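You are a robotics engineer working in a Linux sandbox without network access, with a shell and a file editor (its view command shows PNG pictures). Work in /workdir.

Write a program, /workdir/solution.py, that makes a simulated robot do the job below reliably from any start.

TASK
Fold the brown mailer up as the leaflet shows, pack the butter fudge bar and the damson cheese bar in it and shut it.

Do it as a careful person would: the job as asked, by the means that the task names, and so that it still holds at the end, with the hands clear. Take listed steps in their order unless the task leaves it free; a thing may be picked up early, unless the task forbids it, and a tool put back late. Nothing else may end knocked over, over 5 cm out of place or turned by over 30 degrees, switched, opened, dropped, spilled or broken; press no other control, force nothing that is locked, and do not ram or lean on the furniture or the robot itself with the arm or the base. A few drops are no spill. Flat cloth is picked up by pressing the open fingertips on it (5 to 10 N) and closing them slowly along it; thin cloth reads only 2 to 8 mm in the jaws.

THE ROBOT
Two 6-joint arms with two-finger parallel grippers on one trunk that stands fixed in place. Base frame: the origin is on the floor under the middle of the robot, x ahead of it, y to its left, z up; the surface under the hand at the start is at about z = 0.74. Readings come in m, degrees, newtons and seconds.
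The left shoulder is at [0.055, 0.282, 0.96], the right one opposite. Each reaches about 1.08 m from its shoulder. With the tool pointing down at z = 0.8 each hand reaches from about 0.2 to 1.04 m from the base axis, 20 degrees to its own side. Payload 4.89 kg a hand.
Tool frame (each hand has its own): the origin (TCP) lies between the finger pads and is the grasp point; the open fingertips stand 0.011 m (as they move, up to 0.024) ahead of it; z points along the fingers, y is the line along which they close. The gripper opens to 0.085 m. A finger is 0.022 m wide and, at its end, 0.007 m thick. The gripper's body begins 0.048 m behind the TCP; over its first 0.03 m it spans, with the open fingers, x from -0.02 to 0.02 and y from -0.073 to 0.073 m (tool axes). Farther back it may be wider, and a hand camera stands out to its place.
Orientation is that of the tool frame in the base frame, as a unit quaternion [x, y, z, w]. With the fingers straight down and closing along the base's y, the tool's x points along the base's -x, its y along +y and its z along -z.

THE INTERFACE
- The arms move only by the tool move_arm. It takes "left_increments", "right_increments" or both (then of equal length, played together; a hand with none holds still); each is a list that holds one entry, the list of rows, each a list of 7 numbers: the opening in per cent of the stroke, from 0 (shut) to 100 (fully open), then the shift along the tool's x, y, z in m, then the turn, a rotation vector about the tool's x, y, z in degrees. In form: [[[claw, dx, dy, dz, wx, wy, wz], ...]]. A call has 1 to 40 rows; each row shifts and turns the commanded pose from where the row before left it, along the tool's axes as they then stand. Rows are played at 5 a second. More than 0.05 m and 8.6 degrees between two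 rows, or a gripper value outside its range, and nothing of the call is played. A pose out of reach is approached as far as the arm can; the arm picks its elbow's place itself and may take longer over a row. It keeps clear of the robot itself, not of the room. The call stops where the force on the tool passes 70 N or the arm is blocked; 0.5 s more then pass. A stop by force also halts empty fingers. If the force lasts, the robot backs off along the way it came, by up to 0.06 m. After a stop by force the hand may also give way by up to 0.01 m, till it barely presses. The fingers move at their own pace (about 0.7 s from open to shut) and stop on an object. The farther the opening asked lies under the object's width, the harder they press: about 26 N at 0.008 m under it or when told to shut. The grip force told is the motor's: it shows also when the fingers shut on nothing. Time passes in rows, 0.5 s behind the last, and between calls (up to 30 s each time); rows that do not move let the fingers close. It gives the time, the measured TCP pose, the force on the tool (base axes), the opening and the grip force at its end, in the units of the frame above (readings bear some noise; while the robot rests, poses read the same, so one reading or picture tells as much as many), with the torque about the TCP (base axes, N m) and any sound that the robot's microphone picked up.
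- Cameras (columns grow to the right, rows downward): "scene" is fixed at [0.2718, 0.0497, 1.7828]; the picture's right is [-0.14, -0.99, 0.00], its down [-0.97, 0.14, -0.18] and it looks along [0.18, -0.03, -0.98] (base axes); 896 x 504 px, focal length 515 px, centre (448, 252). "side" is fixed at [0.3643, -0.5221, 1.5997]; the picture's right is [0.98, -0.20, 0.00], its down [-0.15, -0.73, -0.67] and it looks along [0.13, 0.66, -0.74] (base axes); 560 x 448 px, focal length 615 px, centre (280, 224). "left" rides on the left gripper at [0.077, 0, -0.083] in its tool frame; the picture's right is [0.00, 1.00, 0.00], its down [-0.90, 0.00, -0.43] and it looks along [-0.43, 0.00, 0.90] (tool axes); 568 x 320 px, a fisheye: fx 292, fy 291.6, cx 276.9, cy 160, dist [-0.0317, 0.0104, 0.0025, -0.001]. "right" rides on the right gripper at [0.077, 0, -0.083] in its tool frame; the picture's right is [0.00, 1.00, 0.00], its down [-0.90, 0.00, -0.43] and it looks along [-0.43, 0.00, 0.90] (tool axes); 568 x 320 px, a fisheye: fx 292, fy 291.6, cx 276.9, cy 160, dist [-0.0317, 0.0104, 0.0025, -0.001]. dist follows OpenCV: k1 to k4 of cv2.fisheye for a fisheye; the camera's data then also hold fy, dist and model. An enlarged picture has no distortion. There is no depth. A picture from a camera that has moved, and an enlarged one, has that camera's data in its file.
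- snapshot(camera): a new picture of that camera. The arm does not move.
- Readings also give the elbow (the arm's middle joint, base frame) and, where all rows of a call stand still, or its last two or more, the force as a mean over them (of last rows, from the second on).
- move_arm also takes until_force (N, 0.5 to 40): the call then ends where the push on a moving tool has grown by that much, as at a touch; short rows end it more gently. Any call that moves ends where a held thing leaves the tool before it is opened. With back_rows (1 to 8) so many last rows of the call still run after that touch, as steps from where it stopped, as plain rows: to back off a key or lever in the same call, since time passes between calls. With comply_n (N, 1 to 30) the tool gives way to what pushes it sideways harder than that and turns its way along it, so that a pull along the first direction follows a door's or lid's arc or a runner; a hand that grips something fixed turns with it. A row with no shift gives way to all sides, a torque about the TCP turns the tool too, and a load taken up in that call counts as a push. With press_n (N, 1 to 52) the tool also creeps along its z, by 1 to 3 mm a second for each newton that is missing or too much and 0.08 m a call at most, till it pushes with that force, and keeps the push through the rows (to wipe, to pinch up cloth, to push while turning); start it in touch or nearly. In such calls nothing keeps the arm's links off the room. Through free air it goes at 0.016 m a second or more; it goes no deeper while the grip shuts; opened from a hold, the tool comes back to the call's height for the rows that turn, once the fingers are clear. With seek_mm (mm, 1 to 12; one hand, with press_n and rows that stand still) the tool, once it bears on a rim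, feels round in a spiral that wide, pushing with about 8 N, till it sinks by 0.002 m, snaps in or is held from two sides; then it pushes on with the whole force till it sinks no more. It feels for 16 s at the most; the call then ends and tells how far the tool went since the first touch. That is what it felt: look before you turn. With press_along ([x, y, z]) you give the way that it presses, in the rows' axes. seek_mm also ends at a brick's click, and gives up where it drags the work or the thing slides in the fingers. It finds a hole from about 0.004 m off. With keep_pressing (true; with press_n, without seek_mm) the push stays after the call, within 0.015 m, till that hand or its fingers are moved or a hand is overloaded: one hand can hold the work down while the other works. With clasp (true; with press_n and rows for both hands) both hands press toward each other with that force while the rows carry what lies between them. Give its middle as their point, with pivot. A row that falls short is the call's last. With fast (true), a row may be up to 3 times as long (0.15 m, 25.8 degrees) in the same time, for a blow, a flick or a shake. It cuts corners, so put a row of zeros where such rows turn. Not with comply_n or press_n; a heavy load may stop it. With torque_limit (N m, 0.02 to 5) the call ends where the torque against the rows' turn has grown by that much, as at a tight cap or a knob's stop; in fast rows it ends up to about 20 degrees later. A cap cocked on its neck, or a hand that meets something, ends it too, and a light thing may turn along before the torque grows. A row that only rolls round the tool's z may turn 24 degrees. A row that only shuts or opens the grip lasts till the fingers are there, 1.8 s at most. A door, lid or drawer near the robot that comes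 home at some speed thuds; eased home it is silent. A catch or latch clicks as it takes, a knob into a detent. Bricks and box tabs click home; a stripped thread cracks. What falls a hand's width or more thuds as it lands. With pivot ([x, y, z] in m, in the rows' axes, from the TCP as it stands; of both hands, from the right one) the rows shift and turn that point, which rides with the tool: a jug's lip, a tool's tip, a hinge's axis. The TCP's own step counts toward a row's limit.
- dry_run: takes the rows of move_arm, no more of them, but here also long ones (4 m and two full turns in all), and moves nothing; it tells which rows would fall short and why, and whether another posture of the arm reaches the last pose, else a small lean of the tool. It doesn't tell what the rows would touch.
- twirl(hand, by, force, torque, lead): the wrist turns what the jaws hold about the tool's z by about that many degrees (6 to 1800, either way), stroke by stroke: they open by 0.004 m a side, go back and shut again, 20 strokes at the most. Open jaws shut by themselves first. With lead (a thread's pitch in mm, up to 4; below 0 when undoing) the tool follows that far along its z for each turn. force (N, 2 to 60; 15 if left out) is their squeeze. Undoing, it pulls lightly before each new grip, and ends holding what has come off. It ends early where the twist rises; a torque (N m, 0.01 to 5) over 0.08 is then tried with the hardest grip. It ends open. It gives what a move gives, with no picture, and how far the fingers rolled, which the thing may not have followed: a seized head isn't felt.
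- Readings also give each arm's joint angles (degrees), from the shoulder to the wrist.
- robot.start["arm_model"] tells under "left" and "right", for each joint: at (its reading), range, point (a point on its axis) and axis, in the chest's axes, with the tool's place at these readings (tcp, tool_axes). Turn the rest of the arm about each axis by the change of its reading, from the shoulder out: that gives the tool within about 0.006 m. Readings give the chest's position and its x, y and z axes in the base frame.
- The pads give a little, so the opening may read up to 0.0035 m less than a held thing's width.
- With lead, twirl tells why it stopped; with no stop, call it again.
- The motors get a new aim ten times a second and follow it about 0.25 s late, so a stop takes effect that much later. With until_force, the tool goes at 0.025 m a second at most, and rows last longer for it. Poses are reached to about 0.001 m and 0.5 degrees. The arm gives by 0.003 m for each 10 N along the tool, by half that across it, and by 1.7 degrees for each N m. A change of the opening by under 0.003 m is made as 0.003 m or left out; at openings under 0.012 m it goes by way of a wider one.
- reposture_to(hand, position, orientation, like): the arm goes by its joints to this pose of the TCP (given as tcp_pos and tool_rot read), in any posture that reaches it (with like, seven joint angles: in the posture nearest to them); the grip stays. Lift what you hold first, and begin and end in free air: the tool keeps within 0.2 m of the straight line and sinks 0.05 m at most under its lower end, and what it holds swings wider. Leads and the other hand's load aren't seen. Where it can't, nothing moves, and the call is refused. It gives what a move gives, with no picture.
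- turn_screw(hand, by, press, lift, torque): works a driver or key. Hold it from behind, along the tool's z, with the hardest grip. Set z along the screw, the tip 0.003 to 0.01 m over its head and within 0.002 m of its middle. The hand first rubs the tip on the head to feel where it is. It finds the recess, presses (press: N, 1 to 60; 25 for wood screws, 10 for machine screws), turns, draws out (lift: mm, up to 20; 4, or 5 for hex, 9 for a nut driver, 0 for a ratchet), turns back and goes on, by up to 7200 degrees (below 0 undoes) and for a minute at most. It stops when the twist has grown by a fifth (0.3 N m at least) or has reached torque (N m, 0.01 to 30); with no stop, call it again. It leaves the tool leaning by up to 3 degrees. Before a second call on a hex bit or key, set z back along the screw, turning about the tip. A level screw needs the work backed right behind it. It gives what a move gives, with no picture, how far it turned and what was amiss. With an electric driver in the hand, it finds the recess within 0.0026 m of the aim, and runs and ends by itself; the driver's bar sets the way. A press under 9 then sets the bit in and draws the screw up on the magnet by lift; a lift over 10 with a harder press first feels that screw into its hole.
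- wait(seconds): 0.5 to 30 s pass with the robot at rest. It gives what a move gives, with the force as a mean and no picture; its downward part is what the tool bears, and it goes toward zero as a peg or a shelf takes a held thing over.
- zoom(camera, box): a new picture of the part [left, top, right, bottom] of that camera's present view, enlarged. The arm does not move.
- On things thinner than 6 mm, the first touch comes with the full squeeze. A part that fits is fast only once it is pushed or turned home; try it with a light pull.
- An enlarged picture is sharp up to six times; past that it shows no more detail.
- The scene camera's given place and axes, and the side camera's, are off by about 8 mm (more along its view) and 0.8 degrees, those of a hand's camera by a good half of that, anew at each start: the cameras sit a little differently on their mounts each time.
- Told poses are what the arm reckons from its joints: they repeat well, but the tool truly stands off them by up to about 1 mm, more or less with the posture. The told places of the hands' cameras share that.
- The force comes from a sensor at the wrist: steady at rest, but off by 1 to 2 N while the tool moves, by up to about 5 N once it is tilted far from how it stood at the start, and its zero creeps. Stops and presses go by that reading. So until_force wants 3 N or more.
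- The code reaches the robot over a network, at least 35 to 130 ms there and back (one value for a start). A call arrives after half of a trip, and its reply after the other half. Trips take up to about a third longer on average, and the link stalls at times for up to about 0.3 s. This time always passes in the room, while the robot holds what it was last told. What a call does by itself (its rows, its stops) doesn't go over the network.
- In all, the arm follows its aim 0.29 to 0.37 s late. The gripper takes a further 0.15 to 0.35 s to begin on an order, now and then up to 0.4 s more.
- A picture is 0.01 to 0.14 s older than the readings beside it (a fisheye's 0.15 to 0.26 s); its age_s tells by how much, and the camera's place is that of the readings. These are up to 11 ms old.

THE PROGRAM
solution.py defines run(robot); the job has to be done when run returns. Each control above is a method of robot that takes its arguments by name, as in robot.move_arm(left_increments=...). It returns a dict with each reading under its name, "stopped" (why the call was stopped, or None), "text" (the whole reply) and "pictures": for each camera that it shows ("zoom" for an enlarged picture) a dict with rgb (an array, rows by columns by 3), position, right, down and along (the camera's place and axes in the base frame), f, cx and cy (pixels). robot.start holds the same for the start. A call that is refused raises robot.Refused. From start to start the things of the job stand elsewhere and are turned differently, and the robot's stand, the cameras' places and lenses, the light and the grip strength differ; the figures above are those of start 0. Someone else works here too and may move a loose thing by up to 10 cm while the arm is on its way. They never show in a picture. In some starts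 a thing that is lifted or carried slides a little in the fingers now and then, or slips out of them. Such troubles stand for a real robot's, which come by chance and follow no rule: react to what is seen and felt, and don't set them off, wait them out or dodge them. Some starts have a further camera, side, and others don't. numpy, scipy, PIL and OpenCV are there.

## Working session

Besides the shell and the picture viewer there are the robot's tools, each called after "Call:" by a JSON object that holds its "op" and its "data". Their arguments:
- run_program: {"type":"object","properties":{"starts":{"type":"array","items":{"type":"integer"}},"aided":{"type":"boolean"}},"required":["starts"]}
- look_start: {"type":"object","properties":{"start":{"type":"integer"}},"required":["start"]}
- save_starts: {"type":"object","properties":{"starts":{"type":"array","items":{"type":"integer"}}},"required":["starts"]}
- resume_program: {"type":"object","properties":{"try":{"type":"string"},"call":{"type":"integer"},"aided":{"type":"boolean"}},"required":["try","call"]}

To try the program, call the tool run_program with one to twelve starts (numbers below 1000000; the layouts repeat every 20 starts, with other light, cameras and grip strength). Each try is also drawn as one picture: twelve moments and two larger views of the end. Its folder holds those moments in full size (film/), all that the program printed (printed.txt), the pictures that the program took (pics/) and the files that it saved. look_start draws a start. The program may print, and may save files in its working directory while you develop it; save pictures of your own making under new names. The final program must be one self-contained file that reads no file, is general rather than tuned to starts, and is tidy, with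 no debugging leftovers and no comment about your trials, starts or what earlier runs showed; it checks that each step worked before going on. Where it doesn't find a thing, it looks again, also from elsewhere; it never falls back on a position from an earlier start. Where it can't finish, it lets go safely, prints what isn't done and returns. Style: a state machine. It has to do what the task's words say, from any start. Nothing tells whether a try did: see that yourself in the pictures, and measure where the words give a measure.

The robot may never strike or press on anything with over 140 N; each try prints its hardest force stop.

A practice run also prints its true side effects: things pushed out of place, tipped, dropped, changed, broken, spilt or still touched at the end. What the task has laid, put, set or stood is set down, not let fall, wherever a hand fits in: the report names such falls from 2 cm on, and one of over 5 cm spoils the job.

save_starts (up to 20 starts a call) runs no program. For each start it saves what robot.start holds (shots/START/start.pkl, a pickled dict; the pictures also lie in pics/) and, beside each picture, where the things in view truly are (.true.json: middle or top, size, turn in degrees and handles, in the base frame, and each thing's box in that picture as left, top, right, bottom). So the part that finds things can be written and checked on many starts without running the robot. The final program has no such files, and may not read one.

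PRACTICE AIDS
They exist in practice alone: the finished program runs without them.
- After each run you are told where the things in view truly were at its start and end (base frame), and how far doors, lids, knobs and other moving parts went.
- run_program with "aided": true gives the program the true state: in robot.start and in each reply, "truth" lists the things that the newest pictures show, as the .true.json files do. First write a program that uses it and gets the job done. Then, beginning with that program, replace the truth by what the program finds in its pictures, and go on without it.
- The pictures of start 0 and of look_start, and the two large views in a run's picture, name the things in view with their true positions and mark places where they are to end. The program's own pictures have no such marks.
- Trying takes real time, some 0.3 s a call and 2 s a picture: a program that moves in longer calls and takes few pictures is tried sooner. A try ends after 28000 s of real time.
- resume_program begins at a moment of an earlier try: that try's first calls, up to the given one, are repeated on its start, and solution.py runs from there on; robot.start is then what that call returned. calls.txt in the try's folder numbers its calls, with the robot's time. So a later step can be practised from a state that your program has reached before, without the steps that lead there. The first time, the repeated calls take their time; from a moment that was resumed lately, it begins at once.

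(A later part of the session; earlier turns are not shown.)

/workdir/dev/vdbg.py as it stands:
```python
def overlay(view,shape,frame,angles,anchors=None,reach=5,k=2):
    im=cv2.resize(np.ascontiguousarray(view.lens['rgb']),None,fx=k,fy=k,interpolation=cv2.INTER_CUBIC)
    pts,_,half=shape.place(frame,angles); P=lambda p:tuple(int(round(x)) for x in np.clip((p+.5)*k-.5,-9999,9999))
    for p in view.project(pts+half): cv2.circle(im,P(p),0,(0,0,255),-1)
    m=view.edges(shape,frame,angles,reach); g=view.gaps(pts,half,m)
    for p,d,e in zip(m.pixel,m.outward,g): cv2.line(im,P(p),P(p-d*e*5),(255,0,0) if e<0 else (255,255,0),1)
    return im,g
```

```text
truly, parts that move: brown mailer left inner wall turns from 90 (shut) to 0 (open) degrees: 0 at the start, 0 to 124.8 on the way, 88.7 at the end; brown mailer right inner wall turns from 90 (shut) to 0 (open) degrees: 0 at the start, 0 to 130 on the way, 86.3 at the end; brown mailer left back ear turns from 90 (shut) to 0 (open) degrees: 0 at the start, -69.9 to 157.9 on the way, 89.5 at the end; brown mailer right wall top turns from 90 (shut) to 0 (open) degrees: 0 at the start, -0.4 to 93.9 on the way, 93.1 at the end; brown mailer left lid wing turns from 90 (shut) to 0 (open) degrees: 0 at the start, 0 to 168 on the way, 92.4 at the end; brown mailer left wall top turns from 90 (shut) to 0 (open) degrees: 0 at the start, -0.4 to 91.5 on the way, 90.7 at the end; brown mailer right outer wall turns from 90 (shut) to 0 (open) degrees: -0 at the start, -0 to 90.5 on the way, 89.6 at the end; brown mailer right back ear turns from 90 (shut) to 0 (open) degrees: 0 at the start, -69.9 to 156.7 on the way, 89.5 at the end
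The mailer is folded, packed and shut.

start 311: the program ran to its end; ended at 617 s after 316 calls; force stops 0; side effects: none; picture: runs/045_start311/film.png
truly, at the start (base frame, m): brown mailer middle [0.483, -0.024, 0.741], turned -85.0 degrees; butter fudge bar middle [0.408, 0.266, 0.75], turned -41.0 degrees; brown mailer inside top [0.487, -0.024, 0.743], turned -85.0 degrees; damson cheese bar middle [0.669, -0.449, 0.75], turned 62.0 degrees; brown mailer right inner wall middle [0.502, -0.224, 0.741], turned to 0.0 degrees (shut 90.0, open 0.0); brown mailer right wall top middle [0.498, -0.188, 0.741], turned to 0.0 degrees (shut 90.0, open 0.0); brown mailer left back ear middle [0.563, 0.1, 0.741], turned to 0.0 degrees (shut 90.0, open 0.0); brown mailer left lid wing middle [0.656, 0.099, 0.741], turned to 0.0 degrees (shut 90.0, open 0.0); brown mailer left inner wall middle [0.465, 0.175, 0.741], turned to 0.0 degrees (shut 90.0, open 0.0); brown mailer right outer wall middle [0.495, -0.151, 0.741], turned to -0.0 degrees (shut 90.0, open 0.0); brown mailer left wall top middle [0.468, 0.139, 0.741], turned to 0.0 degrees (shut 90.0, open 0.0); brown mailer left outer wall middle [0.472, 0.102, 0.741], turned to -0.0 degrees (shut 90.0, open 0.0); brown mailer right back ear middle [0.585, -0.132, 0.741], turned to 0.0 degrees (shut 90.0, open 0.0); brown mailer right front ear middle [0.403, -0.149, 0.741], turned to -0.0 degrees (shut 90.0, open 0.0); brown mailer back wall middle [0.575, -0.016, 0.741], turned to -0.0 degrees (shut 90.0, open 0.0); brown mailer lid middle [0.666, -0.008, 0.741], turned to -0.0 degrees (shut 90.0, open 0.0)
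truly, at the end (base frame, m): brown mailer middle [0.49, -0.03, 0.741], turned -88.0 degrees; butter fudge bar middle [0.489, 0.018, 0.753], turned 2.0 degrees; brown mailer inside top [0.494, -0.03, 0.743], turned -88.0 degrees; brown mailer left wall top middle [0.488, 0.06, 0.809], turned to 87.7 degrees (shut 90.0, open 0.0); brown mailer right wall top middle [0.492, -0.121, 0.808], turned to 93.2 degrees (shut 90.0, open 0.0); brown mailer left outer wall middle [0.487, 0.063, 0.775], turned to 89.6 degrees (shut 90.0, open 0.0); brown mailer right outer wall middle [0.492, -0.124, 0.775], turned to 89.6 degrees (shut 90.0, open 0.0); brown mailer left lid wing middle [0.489, 0.051, 0.781], turned to 90.5 degrees (shut 90.0, open 0.0); brown mailer right lid wing middle [0.493, -0.112, 0.781], turned to 90.7 degrees (shut 90.0, open 0.0); brown mailer left front ear middle [0.454, 0.059, 0.774], turned to 89.5 degrees (shut 90.0, open 0.0); brown mailer left inner wall middle [0.488, 0.056, 0.776], turned to 91.7 degrees (shut 90.0, open 0.0); brown mailer right inner wall middle [0.492, -0.117, 0.775], turned to 86.2 degrees (shut 90.0, open 0.0); brown mailer left back ear middle [0.52, 0.061, 0.773], turned to 89.5 degrees (shut 90.0, open 0.0); brown mailer right back ear middle [0.524, -0.12, 0.773], turned to 89.5 degrees (shut 90.0, open 0.0); brown mailer lid middle [0.49, -0.03, 0.806], turned to 91.2 degrees (shut 90.0, open 0.0); brown mailer front wall middle [0.43, -0.032, 0.775], turned to 89.3 degrees (shut 90.0, open 0.0)
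truly, parts that move: brown mailer right inner wall turns from 90 (shut) to 0 (open) degrees: 0 at the start, 0 to 129.9 on the way, 86.2 at the end; brown mailer right wall top turns from 90 (shut) to 0 (open) degrees: 0 at the start, -0.8 to 94.6 on the way, 93.2 at the end; brown mailer left back ear turns from 90 (shut) to 0 (open) degrees: 0 at the start, -66.6 to 156.9 on the way, 89.5 at the end; brown mailer left lid wing turns from 90 (shut) to 0 (open) degrees: 0 at the start, 0 to 166.3 on the way, 90.5 at the end; brown mailer left inner wall turns from 90 (shut) to 0 (open) degrees: 0 at the start, 0 to 125.7 on the way, 91.7 at the end; brown mailer right outer wall turns from 90 (shut) to 0 (open) degrees: -0 at the start, -0 to 90.5 on the way, 89.6 at the end; brown mailer left wall top turns from 90 (shut) to 0 (open) degrees: 0 at the start, -0.5 to 88.7 on the way, 87.7 at the end; brown mailer left outer wall turns from 90 (shut) to 0 (open) degrees: -0 at the start, -0.4 to 90.4 on the way, 89.6 at the end
The mailer is folded, packed and shut.
```

```bash
cd /workdir; ls runs/045_start305 runs/045_start305/pics | head -120; head -60 runs/045_start305/calls.txt
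```

```text
runs/045_start305:
calls.txt
film
film.png
pics
printed.txt
solution.py

runs/045_start305/pics:
000_left.json
000_left.png
000_right.json
000_right.png
000_scene.json
000_scene.png
000_side.json
000_side.png
002_left.json
002_left.png
003_right.json
003_right.png
006_left.json
006_left.png
007_right.json
007_right.png
009_left.json
009_left.png
010_right.json
010_right.png
011_scene.json
011_scene.png
014_left.json
014_left.png
016_left.json
016_left.png
028_left.json
028_left.png
031_right.json
031_right.png
033_right.json
033_right.png
035_right.json
035_right.png
037_right.json
037_right.png
040_right.json
040_right.png
042_right.json
042_right.png
044_right.json
044_right.png
046_right.json
046_right.png
049_right.json
049_right.png
051_right.json
051_right.png
059_left.json
059_left.png
060_right.json
060_right.png
063_right.json
063_right.png
065_right.json
065_right.png
067_right.json
067_right.png
069_right.json
069_right.png
072_right.json
072_right.png
074_right.json
074_right.png
076_right.json
076_right.png
078_right.json
078_right.png
081_right.json
081_right.png
083_right.json
083_right.png
091_left.json
091_left.png
092_right.json
092_right.png
095_right.json
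095_right.png
097_right.json
097_right.png
099_right.json
099_right.png
101_right.json
101_right.png
104_right.json
104_right.png
106_right.json
106_right.png
108_right.json
108_right.png
110_right.json
110_right.png
113_right.json
113_right.png
115_right.json
115_right.png
123_left.json
123_left.png
124_right.json
124_right.png
126_right.json
126_right.png
128_right.json
128_right.png
131_right.json
131_right.png
133_right.json
133_right.png
135_right.json
135_right.png
137_right.json
1 3.4 s move_arm
2 3.5 s snapshot
3 3.6 s snapshot
4 6.0 s move_arm
5 6.1 s snapshot
6 6.2 s snapshot
7 9.5 s move_arm
8 9.6 s snapshot
9 9.7 s snapshot
10 9.8 s snapshot
11 15.9 s move_arm
12 16.0 s snapshot
13 17.8 s move_arm
14 17.9 s snapshot
15 18.9 s move_arm
16 20.6 s move_arm
17 23.0 s move_arm
18 24.1 s move_arm
19 25.8 s move_arm
20 27.7 s move_arm
21 29.6 s move_arm
22 30.9 s move_arm
23 32.4 s move_arm
24 32.5 s snapshot
25 36.1 s move_arm
26 36.2 s snapshot
27 37.5 s move_arm
28 37.7 s snapshot
29 39.4 s move_arm
30 39.5 s snapshot
31 40.9 s move_arm
32 41.0 s snapshot
33 42.6 s move_arm
34 42.7 s snapshot
35 44.1 s move_arm
36 44.2 s snapshot
37 45.9 s move_arm
38 46.0 s snapshot
39 47.4 s move_arm
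40 47.5 s snapshot
41 49.2 s move_arm
42 49.2 s snapshot
43 50.6 s move_arm
44 50.7 s snapshot
45 54.2 s move_arm
46 55.1 s move_arm
47 58.7 s move_arm
48 59.6 s move_arm
49 63.1 s move_arm
50 63.2 s snapshot
51 63.4 s snapshot
52 68.1 s move_arm
53 68.2 s snapshot
54 69.6 s move_arm
55 69.7 s snapshot
56 71.4 s move_arm
57 71.5 s snapshot
58 72.8 s move_arm
59 72.9 s snapshot
60 74.6 s move_arm
```

View /workdir/runs/045_start305/film.png

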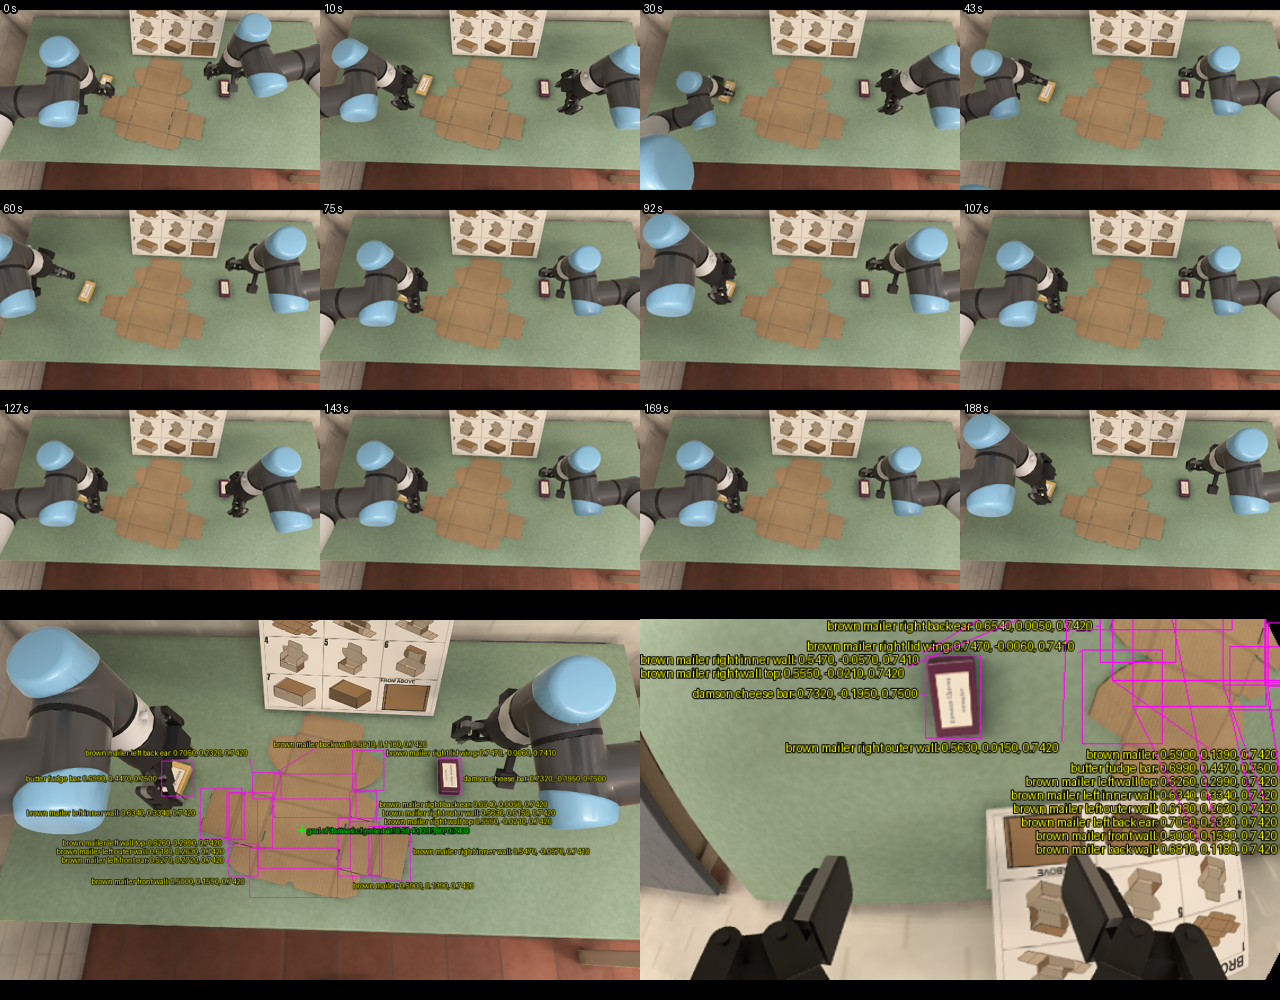

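```bash
cd /workdir && sed -n 1,420p dev/job.py
```

```text
# ---------------------------------------------------------------- where the fingers go

# The corners of the shut fingertips, in the tool's axes.
FINGER = np.array([(x * a, y * b, z) for x, y, z in ((11, 6.5, 0), (7.5, 13, -6)) for a in (1, -1) for b in (1, -1)])
RIGHT_SHOULDER = np.array([55.0, -282.0])
REACH = 808.0  # how far from its shoulder a hand can still pry at the table top
PRY_GAP = 40.0  # the opening with which one pad works on a card's edge
SQUEEZE, SLACK = 4.5, 7.0  # how far under and over a bar's width the fingers hold it and let it go
WALL_TOP = 70.0
LID_HINGE = np.array([0.0, 60.0, 68.7])
LID_LENGTH = 114.6

# Where one hand presses the mailer down while the other works; u is mirrored for the left hand.
Hold = collections.namedtuple("Hold", "u v z lean gap force")
ON_BACK = Hold(30, 70, 3, 20, STROKE, 48)
ON_LID = Hold(30, 180, 3, 20, STROKE, 42)
ON_SIDE = Hold(190, 0, 3, 25, STROKE, 42)
ON_BASE = Hold(35, -12, 3, 20, 0, 36)
ON_WALL = Hold(93, -24, WALL_TOP + 1, 22, 50, 36)
BESIDE_LID = Hold(97, -24, WALL_TOP - 1, 22, 50, 36)

# The angles of a side wall's three panels, as it stands by itself.
SIDE_PANELS = ("outer", "top", "inner")
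FLAT, LIFTED, RAISED, LOCKED = (0, 0, 0), (0, 0, 20), (40, 1, 18), (89.6, 86, 94)
ROLLED = ((46, 38, 74), (46, 54, 36))


def outward(side, lean=0.0):
    """Jaws along v, the camera on the outer side."""
    return tool(90 - 90 * side, (side * lean, 0))


def forward(lean_u=0.0, lean_v=0.0):
    """Jaws along u, the camera toward the robot."""
    return tool(-90, (lean_u, lean_v))


def sideways(side, lean=68.0):
    """Jaws along v, the fingers pointing inward nearly level, the camera on top."""
    return tool(90 + 90 * side, (side * lean, 0))


def moved(pose, shift):
    return pose._replace(pos=pose.pos + shift)


def withdrawn(pose, distance):
    """The pose drawn back along its fingers."""
    return moved(pose, -pose.rot[:, 2] * distance)


def against(box, point, normal, rot):
    """The shut fingertips on a face at `point`."""
    return box.pose(point + normal * np.max(-FINGER @ rot.T @ normal), rot)


def over_bar(frame, height, gap):
    """The fingertips astride a bar that lies at this frame."""
    return frame.pose((0, 0, height), tool(180, (-15, 0)), gap)


def pinches_card(gap):
    return 1.2 < gap < 7


def apart(first, second):
    """The most that a spot of the box differs between two frames."""
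    return norm(first.origin - second.origin) + 2 * abs(wrap(first.yaw - second.yaw))


def around(frame, half_u, half_v):
    """The cells of the map within a rectangle round the frame's origin."""
    local = np.abs(frame.local(np.dstack([MAP_CELLS, np.zeros(MAP_SIZE)])))
    return (local[..., 0] < half_u) & (local[..., 1] < half_v)


def station_over(box):
    """A frame square to the robot, from which the hands can look at the blank however that is turned."""
    return Frame(*np.clip(box.world((0, 50, 0))[:2], (440, -80), (600, 80)), -90)


class Flap:
    """Poses round a panel with a level hinge; `out` points from the hinge to its free end when it lies flat.

    Places on it are given by their radius from the hinge and the panel's angle, `along` the hinge from its middle.
    """

    def __init__(self, box, out, hinge, along=0.0, hand=RIGHT):
        self.box, self.hinge, self.floor = box, hinge, 0.0
        self.out = np.array([*out, 0.0])
        self.along = np.array([along * abs(out[1]), along * abs(out[0]), 0.0])
        self.camera = 90 - 90 * hand if out[1] else -90

    def direction(self, angle):
        return self.out * cos(angle) + UP * sin(angle)

    def normal(self, angle):
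        return self.direction(angle - 90)

    def point(self, radius, angle):
        return self.along + self.out * self.hinge + UP * (self.floor + 1.5) + radius * self.direction(angle)

    def rot(self, lean):
        return tool(self.camera, self.out[:2] * lean)

    def far_pad(self, point, lean):
        """The tip of the pad that is farther from the hinge at this point."""
        rot = self.rot(lean)
        return self.box.pose(point, rot, PRY_GAP, (0, np.sign(rot[:, 1] @ self.out) * PRY_GAP / 2, 0))

    def pad(self, radius, angle, lean=7.0, above=0.0):
        """The tip of the far pad on the outer face."""
        return self.far_pad(self.point(radius, angle) + 1.5 * self.normal(angle) + UP * above, lean)

    def behind(self, edge, angle, lean, depth):
        """The far pad against the panel's edge, its tip `depth` past it."""
        past = depth * self.direction(max(angle, 90 - lean))
        return self.far_pad(edge + 1.5 * self.normal(angle) - self.out - past, lean)

    def face(self, radius, angle, lean=0.0):
        """The shut fingertips on the outer face."""
        normal = self.normal(angle)
        return against(self.box, self.point(radius, angle) + 1.5 * normal, normal, self.rot(lean))

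    def pad_at(self, pose):
        """How far out and how high the tip of the far pad is in this pose."""
        jaws = pose.rot[:, 1] * np.sign(pose.rot[:, 1] @ self.box.axes @ self.out)
        tip = self.box.local(pose.pos + jaws * PRY_GAP / 2 + pose.rot[:, 2] * finger_reach(PRY_GAP))
        return tip @ self.out, tip[2]


# ---------------------------------------------------------------- the job

class Job:
    """What is known of the mailer and the bars, and the steps that work on them."""

    def __init__(self, robot):
        self.rig = Rig(robot)
        self.eyes = Eyes(self.rig)
        self.table = None
        self.box = None  # the mailer's frame
        self.angles = {}  # the angle of each panel that has been folded
        self.springy = set()  # the panels whose angles may have changed a little since
        self.bars = {}  # where each bar was last seen
        self.holder = None  # the hand that presses the mailer down, and its hold
        self.carried = None  # the bar that is in a hand
        self.attempt = 0  # how often the present state has failed

    # Moving and holding

    def go(self, hand, path, step=45.0, **options):
        """Move a hand through the poses. Tells whether it met something, where it was to feel for that."""
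        stop = self.rig.move({hand: path}, step, **options)
        if stop and "until_force" not in options:
            raise Failed(f"the {NAME[hand]} hand was stopped: {stop}")
        return bool(stop)

    def go_both(self, paths, step=45.0):
        stop = self.rig.move(paths, step)
        if stop:
            raise Failed(f"the hands were stopped: {stop}")

    def hover(self, poses):
        """Bring hands as near to these poses as they get, and let them settle for a picture."""
        self.rig.move({hand: [pose] * 3 for hand, pose in poses.items()}, 45.0)

    def opening(self, hand):
        return self.rig.measured(hand).gap

    def height(self, hand):
        return self.rig.tip(hand)[2] - TABLE

    def free_hands(self):
        return [hand for hand in NAME if not self.holder or self.holder[0] != hand]

    def ready(self, hand, v):
        """The pose beside the mailer where each step begins and ends, and from which its camera sees it all."""
        if self.angles.get("back", 0) > 20:
            return self.box.pose((hand * 255, v, 215), outward(hand, 22), STROKE)
        return self.box.pose((hand * 225, v + 60, 215), outward(hand, 8), STROKE)

    def stand_by(self, hands, v=-10.0):
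        poses = {hand: self.ready(hand, v) for hand in hands}
        if any(norm(pose.pos - self.rig.aim[hand].pos) > 12 for hand, pose in poses.items()):
            self.hover(poses)

    def take_hold(self, hand, hold, earlier=None):
        """Press the mailer down. Tells whether it still lies as in the other hand's `earlier` picture."""
        def unmoved():
            return not earlier or not self.eyes.snap(NAME[-hand]).moved_since(earlier)

        spot = self.box.pose((hand * hold.u, hold.v, hold.z), outward(hand, hold.lean), hold.gap)
        self.go(hand, [withdrawn(spot, 105)] * 2)
        if not unmoved():
            return False
        self.go(hand, [withdrawn(spot, 50), moved(spot, UP * 14)], 20.0)
        self.holder = (hand, hold)
        if not self.rig.touch(hand, -UP * 24, 5) or abs(self.height(hand) - hold.z) > 9:
            raise Failed("the holding hand missed its place")
        self.rig.hold_down(hand, hold.force)
        return unmoved()

    def let_go(self):
        if self.holder:
            hand, self.holder = self.holder[0], None
            lifted = moved(self.rig.measured(hand)._replace(gap=self.rig.aim[hand].gap), UP * 8)
            self.go(hand, [lifted, withdrawn(lifted, 100)], 30.0)

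    def prepare(self, worker, hold):
        """Have the other hand hold the mailer down, and know where it lies under that hand."""
        if self.holder == (-worker, hold) and self.rig.force(-worker)[2] > 0.6 * hold.force:
            return
        for _ in range(4):
            self.let_go()
            before = self.box
            self.locate()
            if not self.angles and apart(before, self.box) > 20:
                self.lay_out()
            elif self.take_hold(-worker, hold, self.eyes.snap(NAME[worker])):
                return
        raise Failed("the mailer keeps moving")

    def back_off(self):
        """After a step has failed: set a bar down, free the fingers and bring both hands up beside the mailer."""
        self.rig.hold = None
        if self.carried:
            self.put_back(self.carried)
        for hand in self.free_hands():
            pose = self.rig.measured(hand)
            pose = pose._replace(gap=STROKE if pose.rot[2, 2] > -0.6 else min(pose.gap + 14, STROKE))
            self.rig.move({hand: [pose] * 6 + [withdrawn(pose, 30), withdrawn(pose, 90)]}, 15.0)
            self.rig.move({hand: [self.rig.shifted(hand, UP * max(250 - self.height(hand), 0))]})
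            if self.box and self.angles:
                self.stand_by([hand])
        self.let_go()

    # Looking

    def look(self, v=-10.0):
        """Pictures of the mailer from the free hands."""
        self.stand_by(self.free_hands(), v)
        return [self.eyes.snap(NAME[hand]) for hand in self.free_hands()]

    def locate(self):
        """Find the mailer again, if need be from other places."""
        for v in (-10, -70, 40):
            views = self.look(v)
            frame = fit(views, MAILER, self.box, self.angles, self.springy)
            if not frame or apart(frame, self.box) > 8:
                yaws = self.box.yaw + np.arange(-45, 46, 3)
                guess = search([self.eyes.snap("scene")] + views, MAILER, self.angles, yaws, self.box, 150)[0]
                frame = fit(views, MAILER, guess, self.angles, self.springy, reaches=(18, 12, 7, 3))
            if frame:
                self.box = frame
                return
        raise Failed("the mailer is not to be seen")

    def gauge(self, name, expected, lowest=0, highest=100):
        """The angle of a panel at which the mailer's outline agrees best with the pictures."""
        views = self.look()

        def misfit(angle):
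            angles = {**self.angles, name: angle}
            return sum(view.misfit(MAILER, self.box, angles) for view in views) + abs(angle - expected)

        rough = min(np.arange(lowest, highest + 1, 6), key=misfit)
        self.angles[name] = float(min(np.arange(max(rough - 5, lowest), min(rough + 5, highest) + 1), key=misfit))
        self.springy.add(name)
        return self.angles[name]

    def side_state(self, side, states):
        """Which of these states a side wall is in, judged from over it, where its lean shows against the table."""
        self.go(side, [self.box.pose((side * 150, -5, 190), forward(side * 12), STROKE)] * 3)
        view = self.eyes.snap(NAME[side])
        names = [(part, side) for part in SIDE_PANELS]
        guesses = [(state, dict(zip(names, (state[0] + lean, *state[1:])))) for state in states
                   for lean in (-12, -6, 0, 6, 12) if 0 <= state[0] + lean < 92 and (state[0] or not lean)]
        state, angles = min(guesses, key=lambda guess: view.misfit(MAILER, self.box, {**self.angles, **guess[1]}))
        self.angles.update(angles)
        return state

    def survey(self):
        """Find the blank, true the cameras on it, find the bars and map the table."""
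        pictures = self.rig.robot.start.get("pictures", {}) if self.attempt == 0 else {}
        views = [self.eyes.view(camera, pictures[camera]) if camera in pictures else self.eyes.snap(camera)
                 for camera in self.eyes.mounts]
        guess, score = search(views, MAILER, {}, ALL_ROUND)
        station = station_over(guess) if score > 0.35 else Frame(500, 0, -90)
        views = []
        for u, v, z, swing, lean in ((140, -70, 190, -45, 0), (170, -20, 280, 0, 0), (260, 10, 215, 90, 15)):
            self.hover({hand: station.pose((hand * u, v, z), tool(hand * swing - 90, (hand * lean, 0)), STROKE)
                        for hand in NAME})
            views += [self.eyes.snap(NAME[hand]) for hand in NAME]
        views.insert(0, self.eyes.snap("scene"))
        guess, score = search(views, MAILER, {}, ALL_ROUND)
        self.box = self.eyes.calibrate(views, guess) if score > 0.4 else None
        if not self.box:
            raise Failed("the flat blank is not to be seen")
        for bar in (FUDGE, DAMSON):
            self.bars[bar] = self.find_bar(bar, views) or self.seek_bar(bar)
        self.table = Table(views, [(MAILER, self.box)] + [(bar.shape, frame) for bar, frame in self.bars.items()])

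    def find_blank(self):
        """Find the flat blank again, however it lies."""
        station = station_over(self.box)
        for v in (0, -70, 60):
            self.hover({hand: station.pose((hand * 225, v, 215), outward(hand, 8), STROKE) for hand in NAME})
            views = [self.eyes.snap(NAME[hand]) for hand in NAME]
            guess, score = search(views, MAILER, {}, ALL_ROUND)
            frame = fit(views, MAILER, guess, {}, reaches=(18, 12, 7, 3)) if score > 0.35 else None
            if frame:
                self.box = frame
                return
        raise Failed("the flat blank is not to be seen")

    def find_bar(self, bar, views, near=None, radius=np.inf):
        """Roughly where the pictures show a bar outside the mailer, or None."""
        free = ~around(self.box, 105, 70)
        guess, score = search(views, bar.shape, {}, np.arange(-90, 90, 6), near, radius, free)
        return guess if score > 0.35 else None

    def seek_bar(self, bar):
        """Look for a bar all over the table."""
        hands = self.free_hands()
        for x, y in ((480, 400), (620, 420), (420, 250)):
            self.hover({hand: Frame(x, -hand * y, -90).pose((0, 0, 300), forward(), STROKE) for hand in hands})
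            frame = self.find_bar(bar, [self.eyes.snap("scene")] + [self.eyes.snap(NAME[hand]) for hand in hands])
            if frame:
                return frame
        raise Failed(f"the {bar.name} is not to be seen")

    # Laying the blank out

    def unease(self, frame):
        """How ill a place suits the folding; below 1 it will do.

        The front wall must lie on the table with room for a finger before it, or else overhang the table's edge.
        """
        x, y = frame.origin[:2]
        inland, far = self.table.depth(frame.world((30, -59, 0))), frame.world((25, 303, 0))
        faults = (min(max(12 - inland, inland - 50, 0), max(94 - inland, 0)),
                  max(8 - self.clearance(frame), 0),
                  max(27 - self.table.clearance(far), 0),
                  max(norm(far[:2] - RIGHT_SHOULDER) - REACH, 0))
        return sum(faults) + max(abs(x - 490) / 115, abs(y + 30) / 35, abs(wrap(frame.yaw + 90)) / 5)

    def clearance(self, frame):
        return self.table.clearance(MAILER.place(frame, {})[0][::3])

    def best_place(self):
        """The place that suits best, also if the blank ends a little nearer or farther."""
        xs, ys = np.arange(330, 570, 4), (-50, -30, -10)
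        unease = np.array([[self.unease(Frame(x, y, -90)) for x in xs] for y in ys])
        cost = unease + ndimage.uniform_filter1d(unease, 7, axis=1) + np.abs(xs - 480) / 300
        row, column = np.unravel_index(cost.argmin(), cost.shape)
        return Frame(xs[column], ys[row], -90)

    def route(self, goal):
        """Frames from where the blank lies to the goal that keep it clear of the leaflet and of the robot."""
        def frames(swing, power):
            way = goal.origin - self.box.origin
            shares = np.linspace(0, 1, int(max(abs(swing) / 6, norm(way) / 10, 3)) + 1)
            return [Frame(*(self.box.origin + way * share ** power)[:2], self.box.yaw + swing * share)
                    for share in shares]

        def room(route):
            return sum(min(self.clearance(frame), 12) - 12 for frame in route[1:])

        short = wrap(goal.yaw - self.box.yaw)
        swings = [short] + ([short - 360 * np.sign(short)] if abs(short) > 140 else [])
        return max((frames(swing, power) for swing in swings for power in (1, 0.6, 2, 0.35)), key=room)

    def lay_out(self):
        """Slide the blank to lie square before the robot, with room all round it."""
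        if self.attempt:
            self.find_blank()
        place = self.best_place()
        for number in range(8):
            if self.unease(self.box) < (1 if number < 4 else self.unease(place) + 2 * number):
                self.clear_way([self.box])
                return
            # The blank has some play between the fingers, so they go a little farther.
            way = place.origin - self.box.origin
            route = self.route(Frame(*(place.origin + 3 * way / max(norm(way), 1))[:2], place.yaw))
            self.clear_way(route)
            self.slide(route)
        raise Failed("the blank does not come to lie square")

    def clear_way(self, route):
        """Move the bars from where the blank and the fingers will go, on the route and at its end."""
        goal = route[-1]
        needed = Table.cover(MAILER, goal) | around(goal, 250, 20) | around(goal, 160, 145)
        for frame in route[::2] if len(route) > 1 else ():
            needed |= Table.cover(MAILER, frame) | around(frame, 175, 90)
        distance = ndimage.distance_transform_edt(~needed) * CELL
        for bar, frame in self.bars.items():
            if distance[Table.cover(bar.shape, frame)].min() < 22:
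                self.put_aside(bar, distance)

    def cage(self, route):
        """Two opposite inner corners of the blank, one for each hand, and the part of the route that they serve."""
        yaws = np.array([frame.yaw for frame in route])

        def merit(corners):
            left, right = (np.array([frame.world(corners[hand]) for frame in route]) for hand in NAME)
            spread = left[:, 1] - right[:, 1]
            fine = (spread > 30) & (np.minimum(left, right)[:, 0] > 270) & (np.abs(yaws - yaws[0]) < 100)
            served = int(np.argmin(np.append(fine, False)))
            leverage = (yaws[-1] - yaws[0]) * corners[RIGHT][0] * -corners[RIGHT][1] > 0
            return served, leverage, spread[:max(served, 1)].min()

        corners = max(({hand: np.array([hand * u * 145, hand * v * 60.5, 0]) for hand in NAME}
                       for u in (1, -1) for v in (1, -1)), key=merit)
        return corners, route[:max(merit(corners)[0], 2)]

    def slide(self, route):
        """Push the blank along, loosely caged between the shut fingertips."""
        corners, route = self.cage(route)
```

```bash
cd /workdir && cat dev/see.py
```

```text
# ---------------------------------------------------------------- the things of the job

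Panel = collections.namedtuple("Panel", "parent out hinge outline")
FRONT, BACK = -1, 1


class Shape:
    """Flat panels on hinges, kept as points along their rims.

    A panel turns up about the line that lies `hinge` from the origin in the direction `out`.
    The colour shows within `border` of the outline.
    """

    def __init__(self, panels, thickness, colour, border=np.inf):
        self.panels, self.thickness, self.colour, self.border = panels, thickness, colour, border
        rim, along, owner = [], [], []
        for index, panel in enumerate(panels.values()):
            corners = np.array([(u, v, thickness / 2) for u, v in panel.outline])
            for first, second in zip(corners, np.roll(corners, -1, axis=0)):
                length = norm(second - first)
                for share in np.linspace(0, 1, int(length / 4) + 1, endpoint=False):
                    rim.append(first + share * (second - first))
                    along.append((second - first) / length)
                    owner.append(index)
        self.rim, self.along, self.owner = np.array(rim), np.array(along), np.array(owner)

    def place(self, frame, angles):
        """The rim points in the room, the rim's direction there and the step from there to the upper face."""
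        moves = {None: (frame.axes, frame.origin)}
        for name, panel in self.panels.items():
            rot, shift = moves[panel.parent]
            out = np.array([*panel.out, 0.0])
            pivot = out * panel.hinge + UP * self.thickness / 2
            own = turn(np.array([out[1], -out[0], 0.0]) * angles.get(name, 0.0))
            moves[name] = (rot @ own, shift + rot @ (pivot - own @ pivot))
        rots = np.array([moves[name][0] for name in self.panels])[self.owner]
        shifts = np.array([moves[name][1] for name in self.panels])[self.owner]
        points = np.einsum("nij,nj->ni", rots, self.rim) + shifts
        return points, np.einsum("nij,nj->ni", rots, self.along), rots[:, :, 2] * self.thickness / 2

    def footprint(self, points, size):
        """A picture of the panels, from the pixels of their rim points (one array for each face)."""
        mask = np.zeros(size, np.uint8)
        for index in range(len(self.panels)):
            pixels = np.concatenate([face[self.owner == index] for face in points])
            hull = cv2.convexHull(np.round(np.clip(pixels, -3000, 3000) * 16).astype(np.int32))
            cv2.fillConvexPoly(mask, hull, 1, shift=4)
        return mask


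def mirrored(half):
    return half + [(-u, v) for u, v in reversed(half)]


def mailer_shape():
    """The panels of the blank, as it lies flat."""
    panels = {
        "base": Panel(None, (0, 1), 0, mirrored([(93, -59), (93, 59)])),
        "front": Panel("base", (0, -1), 59, mirrored([(90.5, -59), (90.5, -126), (11, -126)])),
        "back": Panel("base", (0, 1), 59, mirrored([(90.5, 59), (90.5, 126)])),
        "lid": Panel("back", (0, 1), 126.2, mirrored([(82.7, 126), (82.7, 241)])),
        "tuck": Panel("lid", (0, 1), 240.8, mirrored([(77.7, 241), (77.7, 280), (75, 291), (66, 300), (55, 303)])),
    }
    ear = [(90, 62.5), (141.5, 62.5), (145, 66), (145, 109), (120, 122.5), (90, 124.5)]
    wing = [(82, 129.5), (91, 131), (101, 135), (112, 142.5), (122, 152), (131, 163.5), (140, 178), (140, 215),
            (82, 235)]
    inner = [(167, 56.5), (232.5, 53.5), (232.5, 42.5), (235.5, 41.5), (235.5, 20.5), (232.5, 19.5)]
    inner += [(u, -v) for u, v in reversed(inner)]
    for side in NAME:
        for name, parent, hinge, outline in (
                (("ear", side, FRONT), "front", 90, [(u, -v) for u, v in ear]),
                (("ear", side, BACK), "back", 90, ear),
                (("wing", side), "lid", 82, wing),
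                (("outer", side), "base", 93.2, [(93, -60.5), (160.3, -60.5), (160.3, 60.5), (93, 60.5)]),
                (("top", side), ("outer", side), 160.3, [(160.3, -57), (167, -57), (167, 57), (160.3, 57)]),
                (("inner", side), ("top", side), 167.1, inner)):
            panels[name] = Panel(parent, (side, 0), hinge, [(side * u, v) for u, v in outline])
    return Shape(panels, 3.0, "card")


def bar_shape(length, width, colour):
    """A bar as it shows: its rounded edges make it look a little smaller than it is."""
    outline = mirrored([(length / 2, -width / 2), (length / 2, width / 2)])
    return Shape({"bar": Panel(None, (0, 1), 0, outline)}, 20.0, colour, border=9.0)


# `hand` packs the bar and lets it down at `u` in the box.
Bar = collections.namedtuple("Bar", "name width shape hand u")
MAILER = mailer_shape()
FUDGE = Bar("butter fudge bar", 48.0, bar_shape(98, 46.5, "yellow"), LEFT, -15)
DAMSON = Bar("damson cheese bar", 46.0, bar_shape(83, 44.5, "purple"), RIGHT, 17)


# ---------------------------------------------------------------- seeing

TRUNK = 165.0  # how far ahead the robot's own body needs room
CELL = 4.0  # size of a cell in the map of the table
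MAP_CORNER = np.array([100.0, -800.0])
MAP_SIZE = (400, 260)
MAP_CELLS = np.dstack(np.meshgrid(np.arange(MAP_SIZE[1]), np.arange(MAP_SIZE[0]))) * CELL + MAP_CORNER
ALL_ROUND = np.arange(-180, 180, 4)  # the turns at which the flat blank is sought


def cells(points):
    """Column and row in the map of the table; columns run along x, rows along y."""
    return (np.asarray(points)[..., :2] - MAP_CORNER) / CELL


def sample(image, pixels):
    """The image's values at these columns and rows; zero outside it."""
    pixels = np.asarray(pixels, np.float32)
    flat = pixels.reshape(pixels.shape[0], -1, 2)
    values = cv2.remap(image.astype(np.float32), flat[..., 0], flat[..., 1], cv2.INTER_LINEAR, borderValue=0)
    return values.reshape(pixels.shape[:-1])


# Rim points matched to a picture: which, on which face, the pixels found and the directions searched.
Match = collections.namedtuple("Match", "index face pixel outward")


class View:
    """One picture, sorted by colour.

    `mount`, shared between the pictures of a camera, is its error of place and of axes and the bias of its edges.
    """

    def __init__(self, picture, mount, tint=None):
        self.lens, self.mount = picture, mount
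        self.position = np.array(picture["position"], float) * 1000
        self.axes = np.column_stack([picture["right"], picture["down"], picture["along"]])
        rgb = cv2.GaussianBlur(np.asarray(picture["rgb"], np.float32), (0, 0), 0.7) + 4
        self.size = rgb.shape[:2]
        tone = np.log(np.dstack([rgb[..., 0] / rgb[..., 1], rgb[..., 1] / rgb[..., 2], rgb[..., 1]]))
        self.tint = self.table_tint(tone, tint)
        red, yellow, light = np.moveaxis(tone - self.tint, 2, 0)
        # In bright light the red and the green of a yellow thing are clipped.
        glaring = (rgb[..., 0] > 254) & (rgb[..., 1] > 225) & (rgb[..., 2] < 225)
        self.warmth = np.where(glaring, 70, rgb[..., 0] - rgb[..., 1] * np.exp(self.tint[0]))
        warm = (red > 0.19) & (red < 0.48)
        self.colours = {
            "table": (abs(red) < 0.11) & (abs(yellow) < 0.11) & (light > -1.3) & (rgb[..., 0] < 245),
            "floor": (red > 0.47) & (abs(yellow - 0.02) < 0.13),
            "card": warm & (yellow > 0.02) & (yellow < 0.26) & (light > -1.4),
            "yellow": warm & (yellow > 0.19) & (light > -0.7) | glaring,
            "purple": (red > 0.35) & (yellow < -0.2),
        }

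    @staticmethod
    def table_tint(tone, known):
        """The colour of the green table top in this picture: other colours are told by how they differ from it."""
        tone = tone[::3, ::3].reshape(-1, 3)
        tint = known
        if tint is None:
            red, yellow, light = tone.T
            tint = np.median(tone[(yellow - red > 0.2) & (yellow > 0.08) & (red < 0.12) & (light > 4)], axis=0)
        near = tone[np.abs(tone - tint)[:, :2].max(axis=1) < 0.08]
        return np.median(near, axis=0) if len(near) > 0.05 * len(tone) else tint

    def eye(self):
        return self.position + self.axes @ self.mount[:3]

    def project(self, points):
        """The columns and rows at which these points of the room show."""
        x, y, z = np.moveaxis((points - self.eye()) @ self.axes @ turn(self.mount[3:6]), -1, 0)
        scale = 1 / np.maximum(z, 1.0)
        if self.lens.get("model") == "fisheye":
            radius = np.hypot(x, y) + 1e-9
            angle = np.arctan2(radius, z)
            bend = sum(k * np.minimum(angle, 1.3) ** (2 * n + 2) for n, k in enumerate(self.lens["dist"]))
            scale = angle * (1 + bend) / radius
        return np.stack([self.lens["cx"] + self.lens["f"] * x * scale,
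                         self.lens["cy"] + self.lens.get("fy", self.lens["f"]) * y * scale], axis=-1)

    def from_above(self, colour, height=0.0):
        """Where this colour shows on a map of the level at that height over the table."""
        level = np.dstack([MAP_CELLS, np.full(MAP_SIZE, TABLE + height)])
        return sample(self.colours[colour], self.project(level))

    def misfit(self, shape, frame, angles):
        """How many pixels show the table or the floor inside the shape's outline, or its colour outside."""
        points, _, half = shape.place(frame, angles)
        mask = shape.footprint([self.project(points + half), self.project(points - half)], self.size) > 0
        ground = self.colours["table"] | self.colours["floor"]
        return np.count_nonzero(mask & ground) + np.count_nonzero(~mask & self.colours[shape.colour])

    def moved_since(self, earlier):
        """Whether the table shows where an earlier picture from the same place had card."""
        bared = (earlier.colours["card"] & self.colours["table"]).astype(np.uint8)
        return np.count_nonzero(cv2.erode(bared, np.ones((3, 3), np.uint8))) > 30

    def edges(self, shape, frame, angles, reach):
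        """Match the shape's outline to the nearest step from its colour to the table's."""
        points, along, half = shape.place(frame, angles)
        upper, lower = self.project(points + half), self.project(points - half)
        mask = shape.footprint([upper, lower], self.size)
        across = (self.project(points + along) - self.project(points))[:, ::-1] * (1, -1)
        across /= np.linalg.norm(across, axis=1, keepdims=True) + 1e-9
        index, outward = np.tile(np.arange(len(points)), 2), np.concatenate([across, -across])
        face = np.where(np.sum((upper - lower)[index] * outward, axis=1) > 0, 1.0, -1.0)
        start = np.where(face[:, None] > 0, upper[index], lower[index])
        steps = np.arange(-reach - 2.5, reach + 3, 0.5)
        line = start[:, None] + steps[:, None] * outward[:, None]
        covered = sample(mask, start[:, None] + np.array([2.0, 4.0, 6.0])[:, None] * outward[:, None]).max(axis=1)
        warmth = sample(self.warmth, line)
        over, beyond = warmth[:, 5:-5] - warmth[:, :-10] / 2, warmth[:, 6:-4] - warmth[:, :-10] / 2
        step = ((over >= 0) & (beyond < 0) & (sample(self.colours[shape.colour], line)[:, :-10] > 0.5)
                & (sample(self.colours["table"], line)[:, 10:] > 0.5))
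        offsets = np.where(step, steps[5:-5] + 0.5 * over / np.maximum(over - beyond, 1e-6), np.inf)
        offset = offsets[np.arange(len(index)), np.abs(offsets).argmin(axis=1)]
        keep = np.isfinite(offset) & (covered < 0.5)
        return Match(index[keep], face[keep], start[keep] + offset[keep, None] * outward[keep], outward[keep])

    def gaps(self, points, half, match):
        """By how many pixels the matched rim points lie outside the edges found."""
        pixels = self.project(points[match.index] + match.face[:, None] * half[match.index])
        return np.sum((pixels - match.pixel) * match.outward, axis=1) - self.mount[6]


def search(views, shape, angles, yaws, near=None, radius=np.inf, free=True):
    """Where on the `free` cells of the table the shape's outline fits the pictures best, and how well (1 at best)."""
    height = shape.thickness
    own = np.array([view.from_above(shape.colour, height) for view in views])
    table = np.array([view.from_above("table", height) for view in views])
    evidence = (own - table).sum(axis=0) / np.maximum((own + table).sum(axis=0), min(len(views), 2))
    centre = near.origin[:2] if near else np.array([500.0, 0.0])
    allowed = (np.linalg.norm(MAP_CELLS - centre, axis=2) < radius) & free
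    eye, best = views[0].eye(), (-np.inf, None)
    for yaw in yaws:
        points = shape.place(Frame(*centre, yaw), angles)[0]
        scale = (eye[2] - TABLE - shape.thickness / 2) / np.maximum(eye[2] - points[:, 2:], 100)
        spots = (eye[:2] + (points[:, :2] - eye[:2]) * scale - centre) / CELL
        half = int(min(np.abs(spots).max(), 120)) + 5
        inside = shape.footprint([spots + half], (2 * half + 1,) * 2).astype(np.float32)
        band = cv2.dilate(inside, np.ones((7, 7), np.uint8)) - inside
        inside *= ndimage.distance_transform_edt(inside) * CELL < shape.border
        filled, framed = (cv2.filter2D(evidence, -1, kernel / abs(kernel.sum()), borderType=cv2.BORDER_CONSTANT)
                          for kernel in (inside, -band))
        score = np.where(allowed, np.sqrt(np.maximum(filled, 0) * np.maximum(framed, 0)), -1)
        row, column = np.unravel_index(score.argmax(), MAP_SIZE)
        if score[row, column] > best[0]:
            best = (float(score[row, column]), Frame(*MAP_CELLS[row, column], yaw))
    return best[1], best[0]


def fit(views, shape, frame, angles, loose=(), mounts=(), reaches=(14, 7, 3)):
    """Move the frame till the shape's outline lies on the edges in the pictures.

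    The angles of the `loose` panels may give a little, and so may the `mounts`, listed as (mount, spread).
    Gives the frame, or None where too few edges agree to fix it.
    """
    loose = list(loose)
    values = np.concatenate([frame.origin[:2], [frame.yaw], [angles.get(name, 0.0) for name in loose],
                             *(mount for mount, _ in mounts)])
    spread = np.concatenate([[50, 50, 20], np.full(len(loose), 5), *(spread for _, spread in mounts)])
    prior = values.copy()

    def placed(values):
        for number, (mount, _) in enumerate(mounts):
            mount[:] = values[3 + len(loose):].reshape(len(mounts), -1)[number]
        return Frame(*values[:3], frame.origin[2]), {**angles, **dict(zip(loose, values[3:]))}

    def gaps(values):
        points, _, half = shape.place(*placed(values))
        return np.concatenate([view.gaps(points, half, match) for view, match in zip(views, matches)])

    def errors(values):
        gap = gaps(values)
        return np.concatenate([0.5 * gap / (1 + (gap * 4 / reach) ** 2) ** 0.35, (values - prior) / spread])

    for reach in reaches:
        matches = [view.edges(shape, *placed(values), reach) for view in views]
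        if sum(len(match.index) for match in matches) < 15:
            return None
        result = optimize.least_squares(errors, values, x_scale=spread, max_nfev=15)
        values = result.x
    doubt = np.sqrt(np.diag(np.linalg.inv(result.jac.T @ result.jac)))
    if doubt[:3].max() > 3 or np.mean(np.abs(gaps(values)) < reaches[-1] / 2) < 0.6:
        return None
    return placed(values)[0]


class Eyes:
    """Takes pictures and keeps what has been learnt about each camera."""

    def __init__(self, rig):
        self.rig = rig
        self.mounts = {camera: np.zeros(7) for camera in ("scene", "left", "right")}
        self.tints, self.latest = {}, {}

    def view(self, camera, picture):
        view = View(picture, self.mounts[camera], self.tints.get(camera))
        self.tints.setdefault(camera, view.tint)
        return view

    def snap(self, camera):
        """A picture of how things stand since the last move."""
        reply, view = self.latest.get(camera, (None, None))
        if reply is not self.rig.reply:
            view = self.view(camera, self.rig.robot.snapshot(camera=camera)["pictures"][camera])
            self.latest[camera] = (self.rig.reply, view)
        return view

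    def calibrate(self, views, frame):
        """Correct the cameras' mounts on the flat blank, seen from several sides."""
        mounts = []
        for camera, mount in self.mounts.items():
            mount[:] = 0
            mounts.append((mount, np.repeat((8, 0.6, 1) if camera == "scene" else (4, 0.35, 1), (3, 3, 1))))
        return fit(views, MAILER, frame, {}, mounts=mounts, reaches=(18, 18, 12, 7, 4, 3))


class Table:
    """The table's near edge and the room on its top."""

    def __init__(self, views, things):
        votes = sum(view.from_above("table") > 0.5 for view in views)
        green = cv2.morphologyEx((votes >= 2).astype(np.uint8), cv2.MORPH_OPEN, np.ones((3, 3), np.uint8))
        labels = ndimage.label(green)[0]
        spots = np.argwhere((labels > 0) & (np.bincount(labels.ravel())[labels] > 300))[:, ::-1]
        if not len(spots):
            raise Failed("the table top is not in view")
        top = cv2.fillConvexPoly(np.zeros(MAP_SIZE, np.uint8), cv2.convexHull(spots.astype(np.int32)), 1)
        rows = np.flatnonzero(top.any(axis=1) & (np.abs(MAP_CELLS[:, 0, 1]) < 300))
        if len(rows) < 10:
            raise Failed("the table's edge is not in view")
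        self.line = np.polyfit(MAP_CELLS[rows, 0, 1], MAP_CELLS[rows, top[rows].argmax(axis=1), 0] - CELL / 2, 1)
        loose = sum(self.cover(shape, frame, 8) for shape, frame in things) > 0
        taken = ((votes == 0) & ~loose & (self.depth(MAP_CELLS) > 150)).astype(np.uint8)
        taken = (cv2.morphologyEx(taken, cv2.MORPH_OPEN, np.ones((9, 9), np.uint8)) > 0) | (MAP_CELLS[..., 0] < TRUNK)
        self.room = ndimage.distance_transform_edt(~taken) * CELL - CELL / 2
        self.inland = ndimage.distance_transform_edt(top) * CELL

    @staticmethod
    def cover(shape, frame, margin=0.0):
        """The cells of the map that lie under the flat shape or within the margin round it."""
        mask = shape.footprint([cells(shape.place(frame, {})[0])], MAP_SIZE)
        return ndimage.distance_transform_edt(mask == 0) * CELL <= margin

    def depth(self, points):
        """How far these points lie beyond the table's near edge."""
        return points[..., 0] - np.polyval(self.line, points[..., 1])

    def clearance(self, points):
        """The least distance from these points to anything that must not be touched."""
        return float(sample(self.room, cells(np.atleast_2d(points))).min())
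```

```bash
cd /workdir && grep -n "def " dev/job.py | sed -n 50,140p; grep -n "not where it was seen" dev/job.py; cat dev/off.py
```

```text
368:        def room(route):
375:    def lay_out(self):
391:    def clear_way(self, route):
402:    def cage(self, route):
406:        def merit(corners):
418:    def slide(self, route):
425:        def fingers(frame, z, slack):
428:        def low(frame, slack=0):
433:        def go(stations, step):
446:    def feel_table(self, hand):
452:    def over_box(self, u, v, z, gap):
455:    def crowding(self, hand, frame):
464:    def draw_box(self, hand, distance):
466:        def at(z, gap, way=0.0):
479:    def aim_at_bar(self, bar, height):
498:    def holds(self, bar):
501:    def pick(self, bar):
514:    def release(self, bar, depth=0.0):
521:    def put_back(self, bar):
532:    def put_aside(self, bar, distance):
551:    def pry(self, hand, flap, length, angle, push=14.0, top=42.0):
574:    def raise_front(self):
591:    def raise_back(self):
599:        def pinched(swing, gap=0.0):
603:        def upright(swing, gap=0.0, above=38.0):
627:    def overbend(self, wall):
629:        def at(angle):
640:    def set_back(self):
660:    def set_front(self):
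665:        def past_edge(angle):
680:    def fold_ear(self, side, end):
682:        def at(angle):
704:    def fold_ears(self, side):
715:    def square_walls(self):
736:    def raise_side(self, side):
747:        def at(swing):
763:    def inner_pad(self, side, u, z, gap=62.0, v=-6.0, lean=0.0):
767:    def roll_side(self, side, state):
769:        def outer_pad(u, z, lean=45.0):
788:    def lock_side(self, side):
816:    def shows_in_box(self, bar):
824:    def lay_in(self, bar):
844:    def draw_in(self, hand):
846:        def at(u, z):
856:    def make_room(self, hand):
858:        def at(u, z, v=2.0):
866:    def pack(self, bar):
885:    def fold_tuck(self):
887:        def at(angle, gap, u=45.0):
903:    def fold_wing(self, side):
910:        def swept(angle):
915:        def pinch(gap, u=40.0):
929:    def shut_lid(self):
933:        def at(v, z, u=0.0):
936:        def astride(lid, tuck=112.0):
942:        def on_lid(lid):
945:        def press(path, step, force):
1004:def left_to_do(name):
1008:def run(robot):
496:        raise Failed(f"the {bar.name} is not where it was seen")
import json,glob,os,sys,time
from PIL import Image
for f in ('core.py','see.py','vdbg.py','job.py'): exec(open('/workdir/dev/'+f).read())
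np.set_printoptions(precision=2,suppress=True,linewidth=200)
def load(p):
    d=json.load(open(p[:-4]+'.json')); d['rgb']=np.array(Image.open(p).convert('RGB')); return d
def cam(p): return os.path.basename(p)[:-4].split('_')[1]
def pics(run,lo,hi): return [p for p in sorted(glob.glob(f'/workdir/runs/{run}/pics/*.png')) if lo<=int(os.path.basename(p).split('_')[0])<=hi and cam(p)!='side']
def true0(s,name='brown mailer'):
    for f in glob.glob(f'/workdir/shots/{s%20}/pics/*.true.json'):
        for t in json.load(open(f))['things']:
            if t['name']==name: return Frame(t['centre'][0]*1000,t['centre'][1]*1000,t['yaw'])
def err(f,t): return None if f is None else np.array([*t.local(f.origin)[:2],wrap(f.yaw-t.yaw)])
def tile(ims,cols,name='/workdir/pics/o.png'):
    h=max(i.shape[0] for i in ims); w=max(i.shape[1] for i in ims); rows=-(-len(ims)//cols); o=np.zeros((rows*h,cols*w,3),np.uint8)
    for n,i in enumerate(ims): o[n//cols*h:n//cols*h+i.shape[0],n%cols*w:n%cols*w+i.shape[1]]=i
    Image.fromarray(o).save(name)
import pickle,zlib
def state(run,call):
    f=sorted(glob.glob(f'/workdir/runs/{run}/state_{call:04d}*'))[0]; d=pickle.loads(zlib.decompress(open(f,'rb').read()))
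    E=Eyes(None); E.tints=d['_tints']
    for k,v in d['_mounts'].items(): E.mounts[k][:len(v)]=v
    return d,E,Frame(*d['_box'])
def anchors(springy):
    firm=[None]
    for n,p in MAILER.panels.items():
        if n not in springy and p.parent in firm: firm.append(n)
    return firm
```

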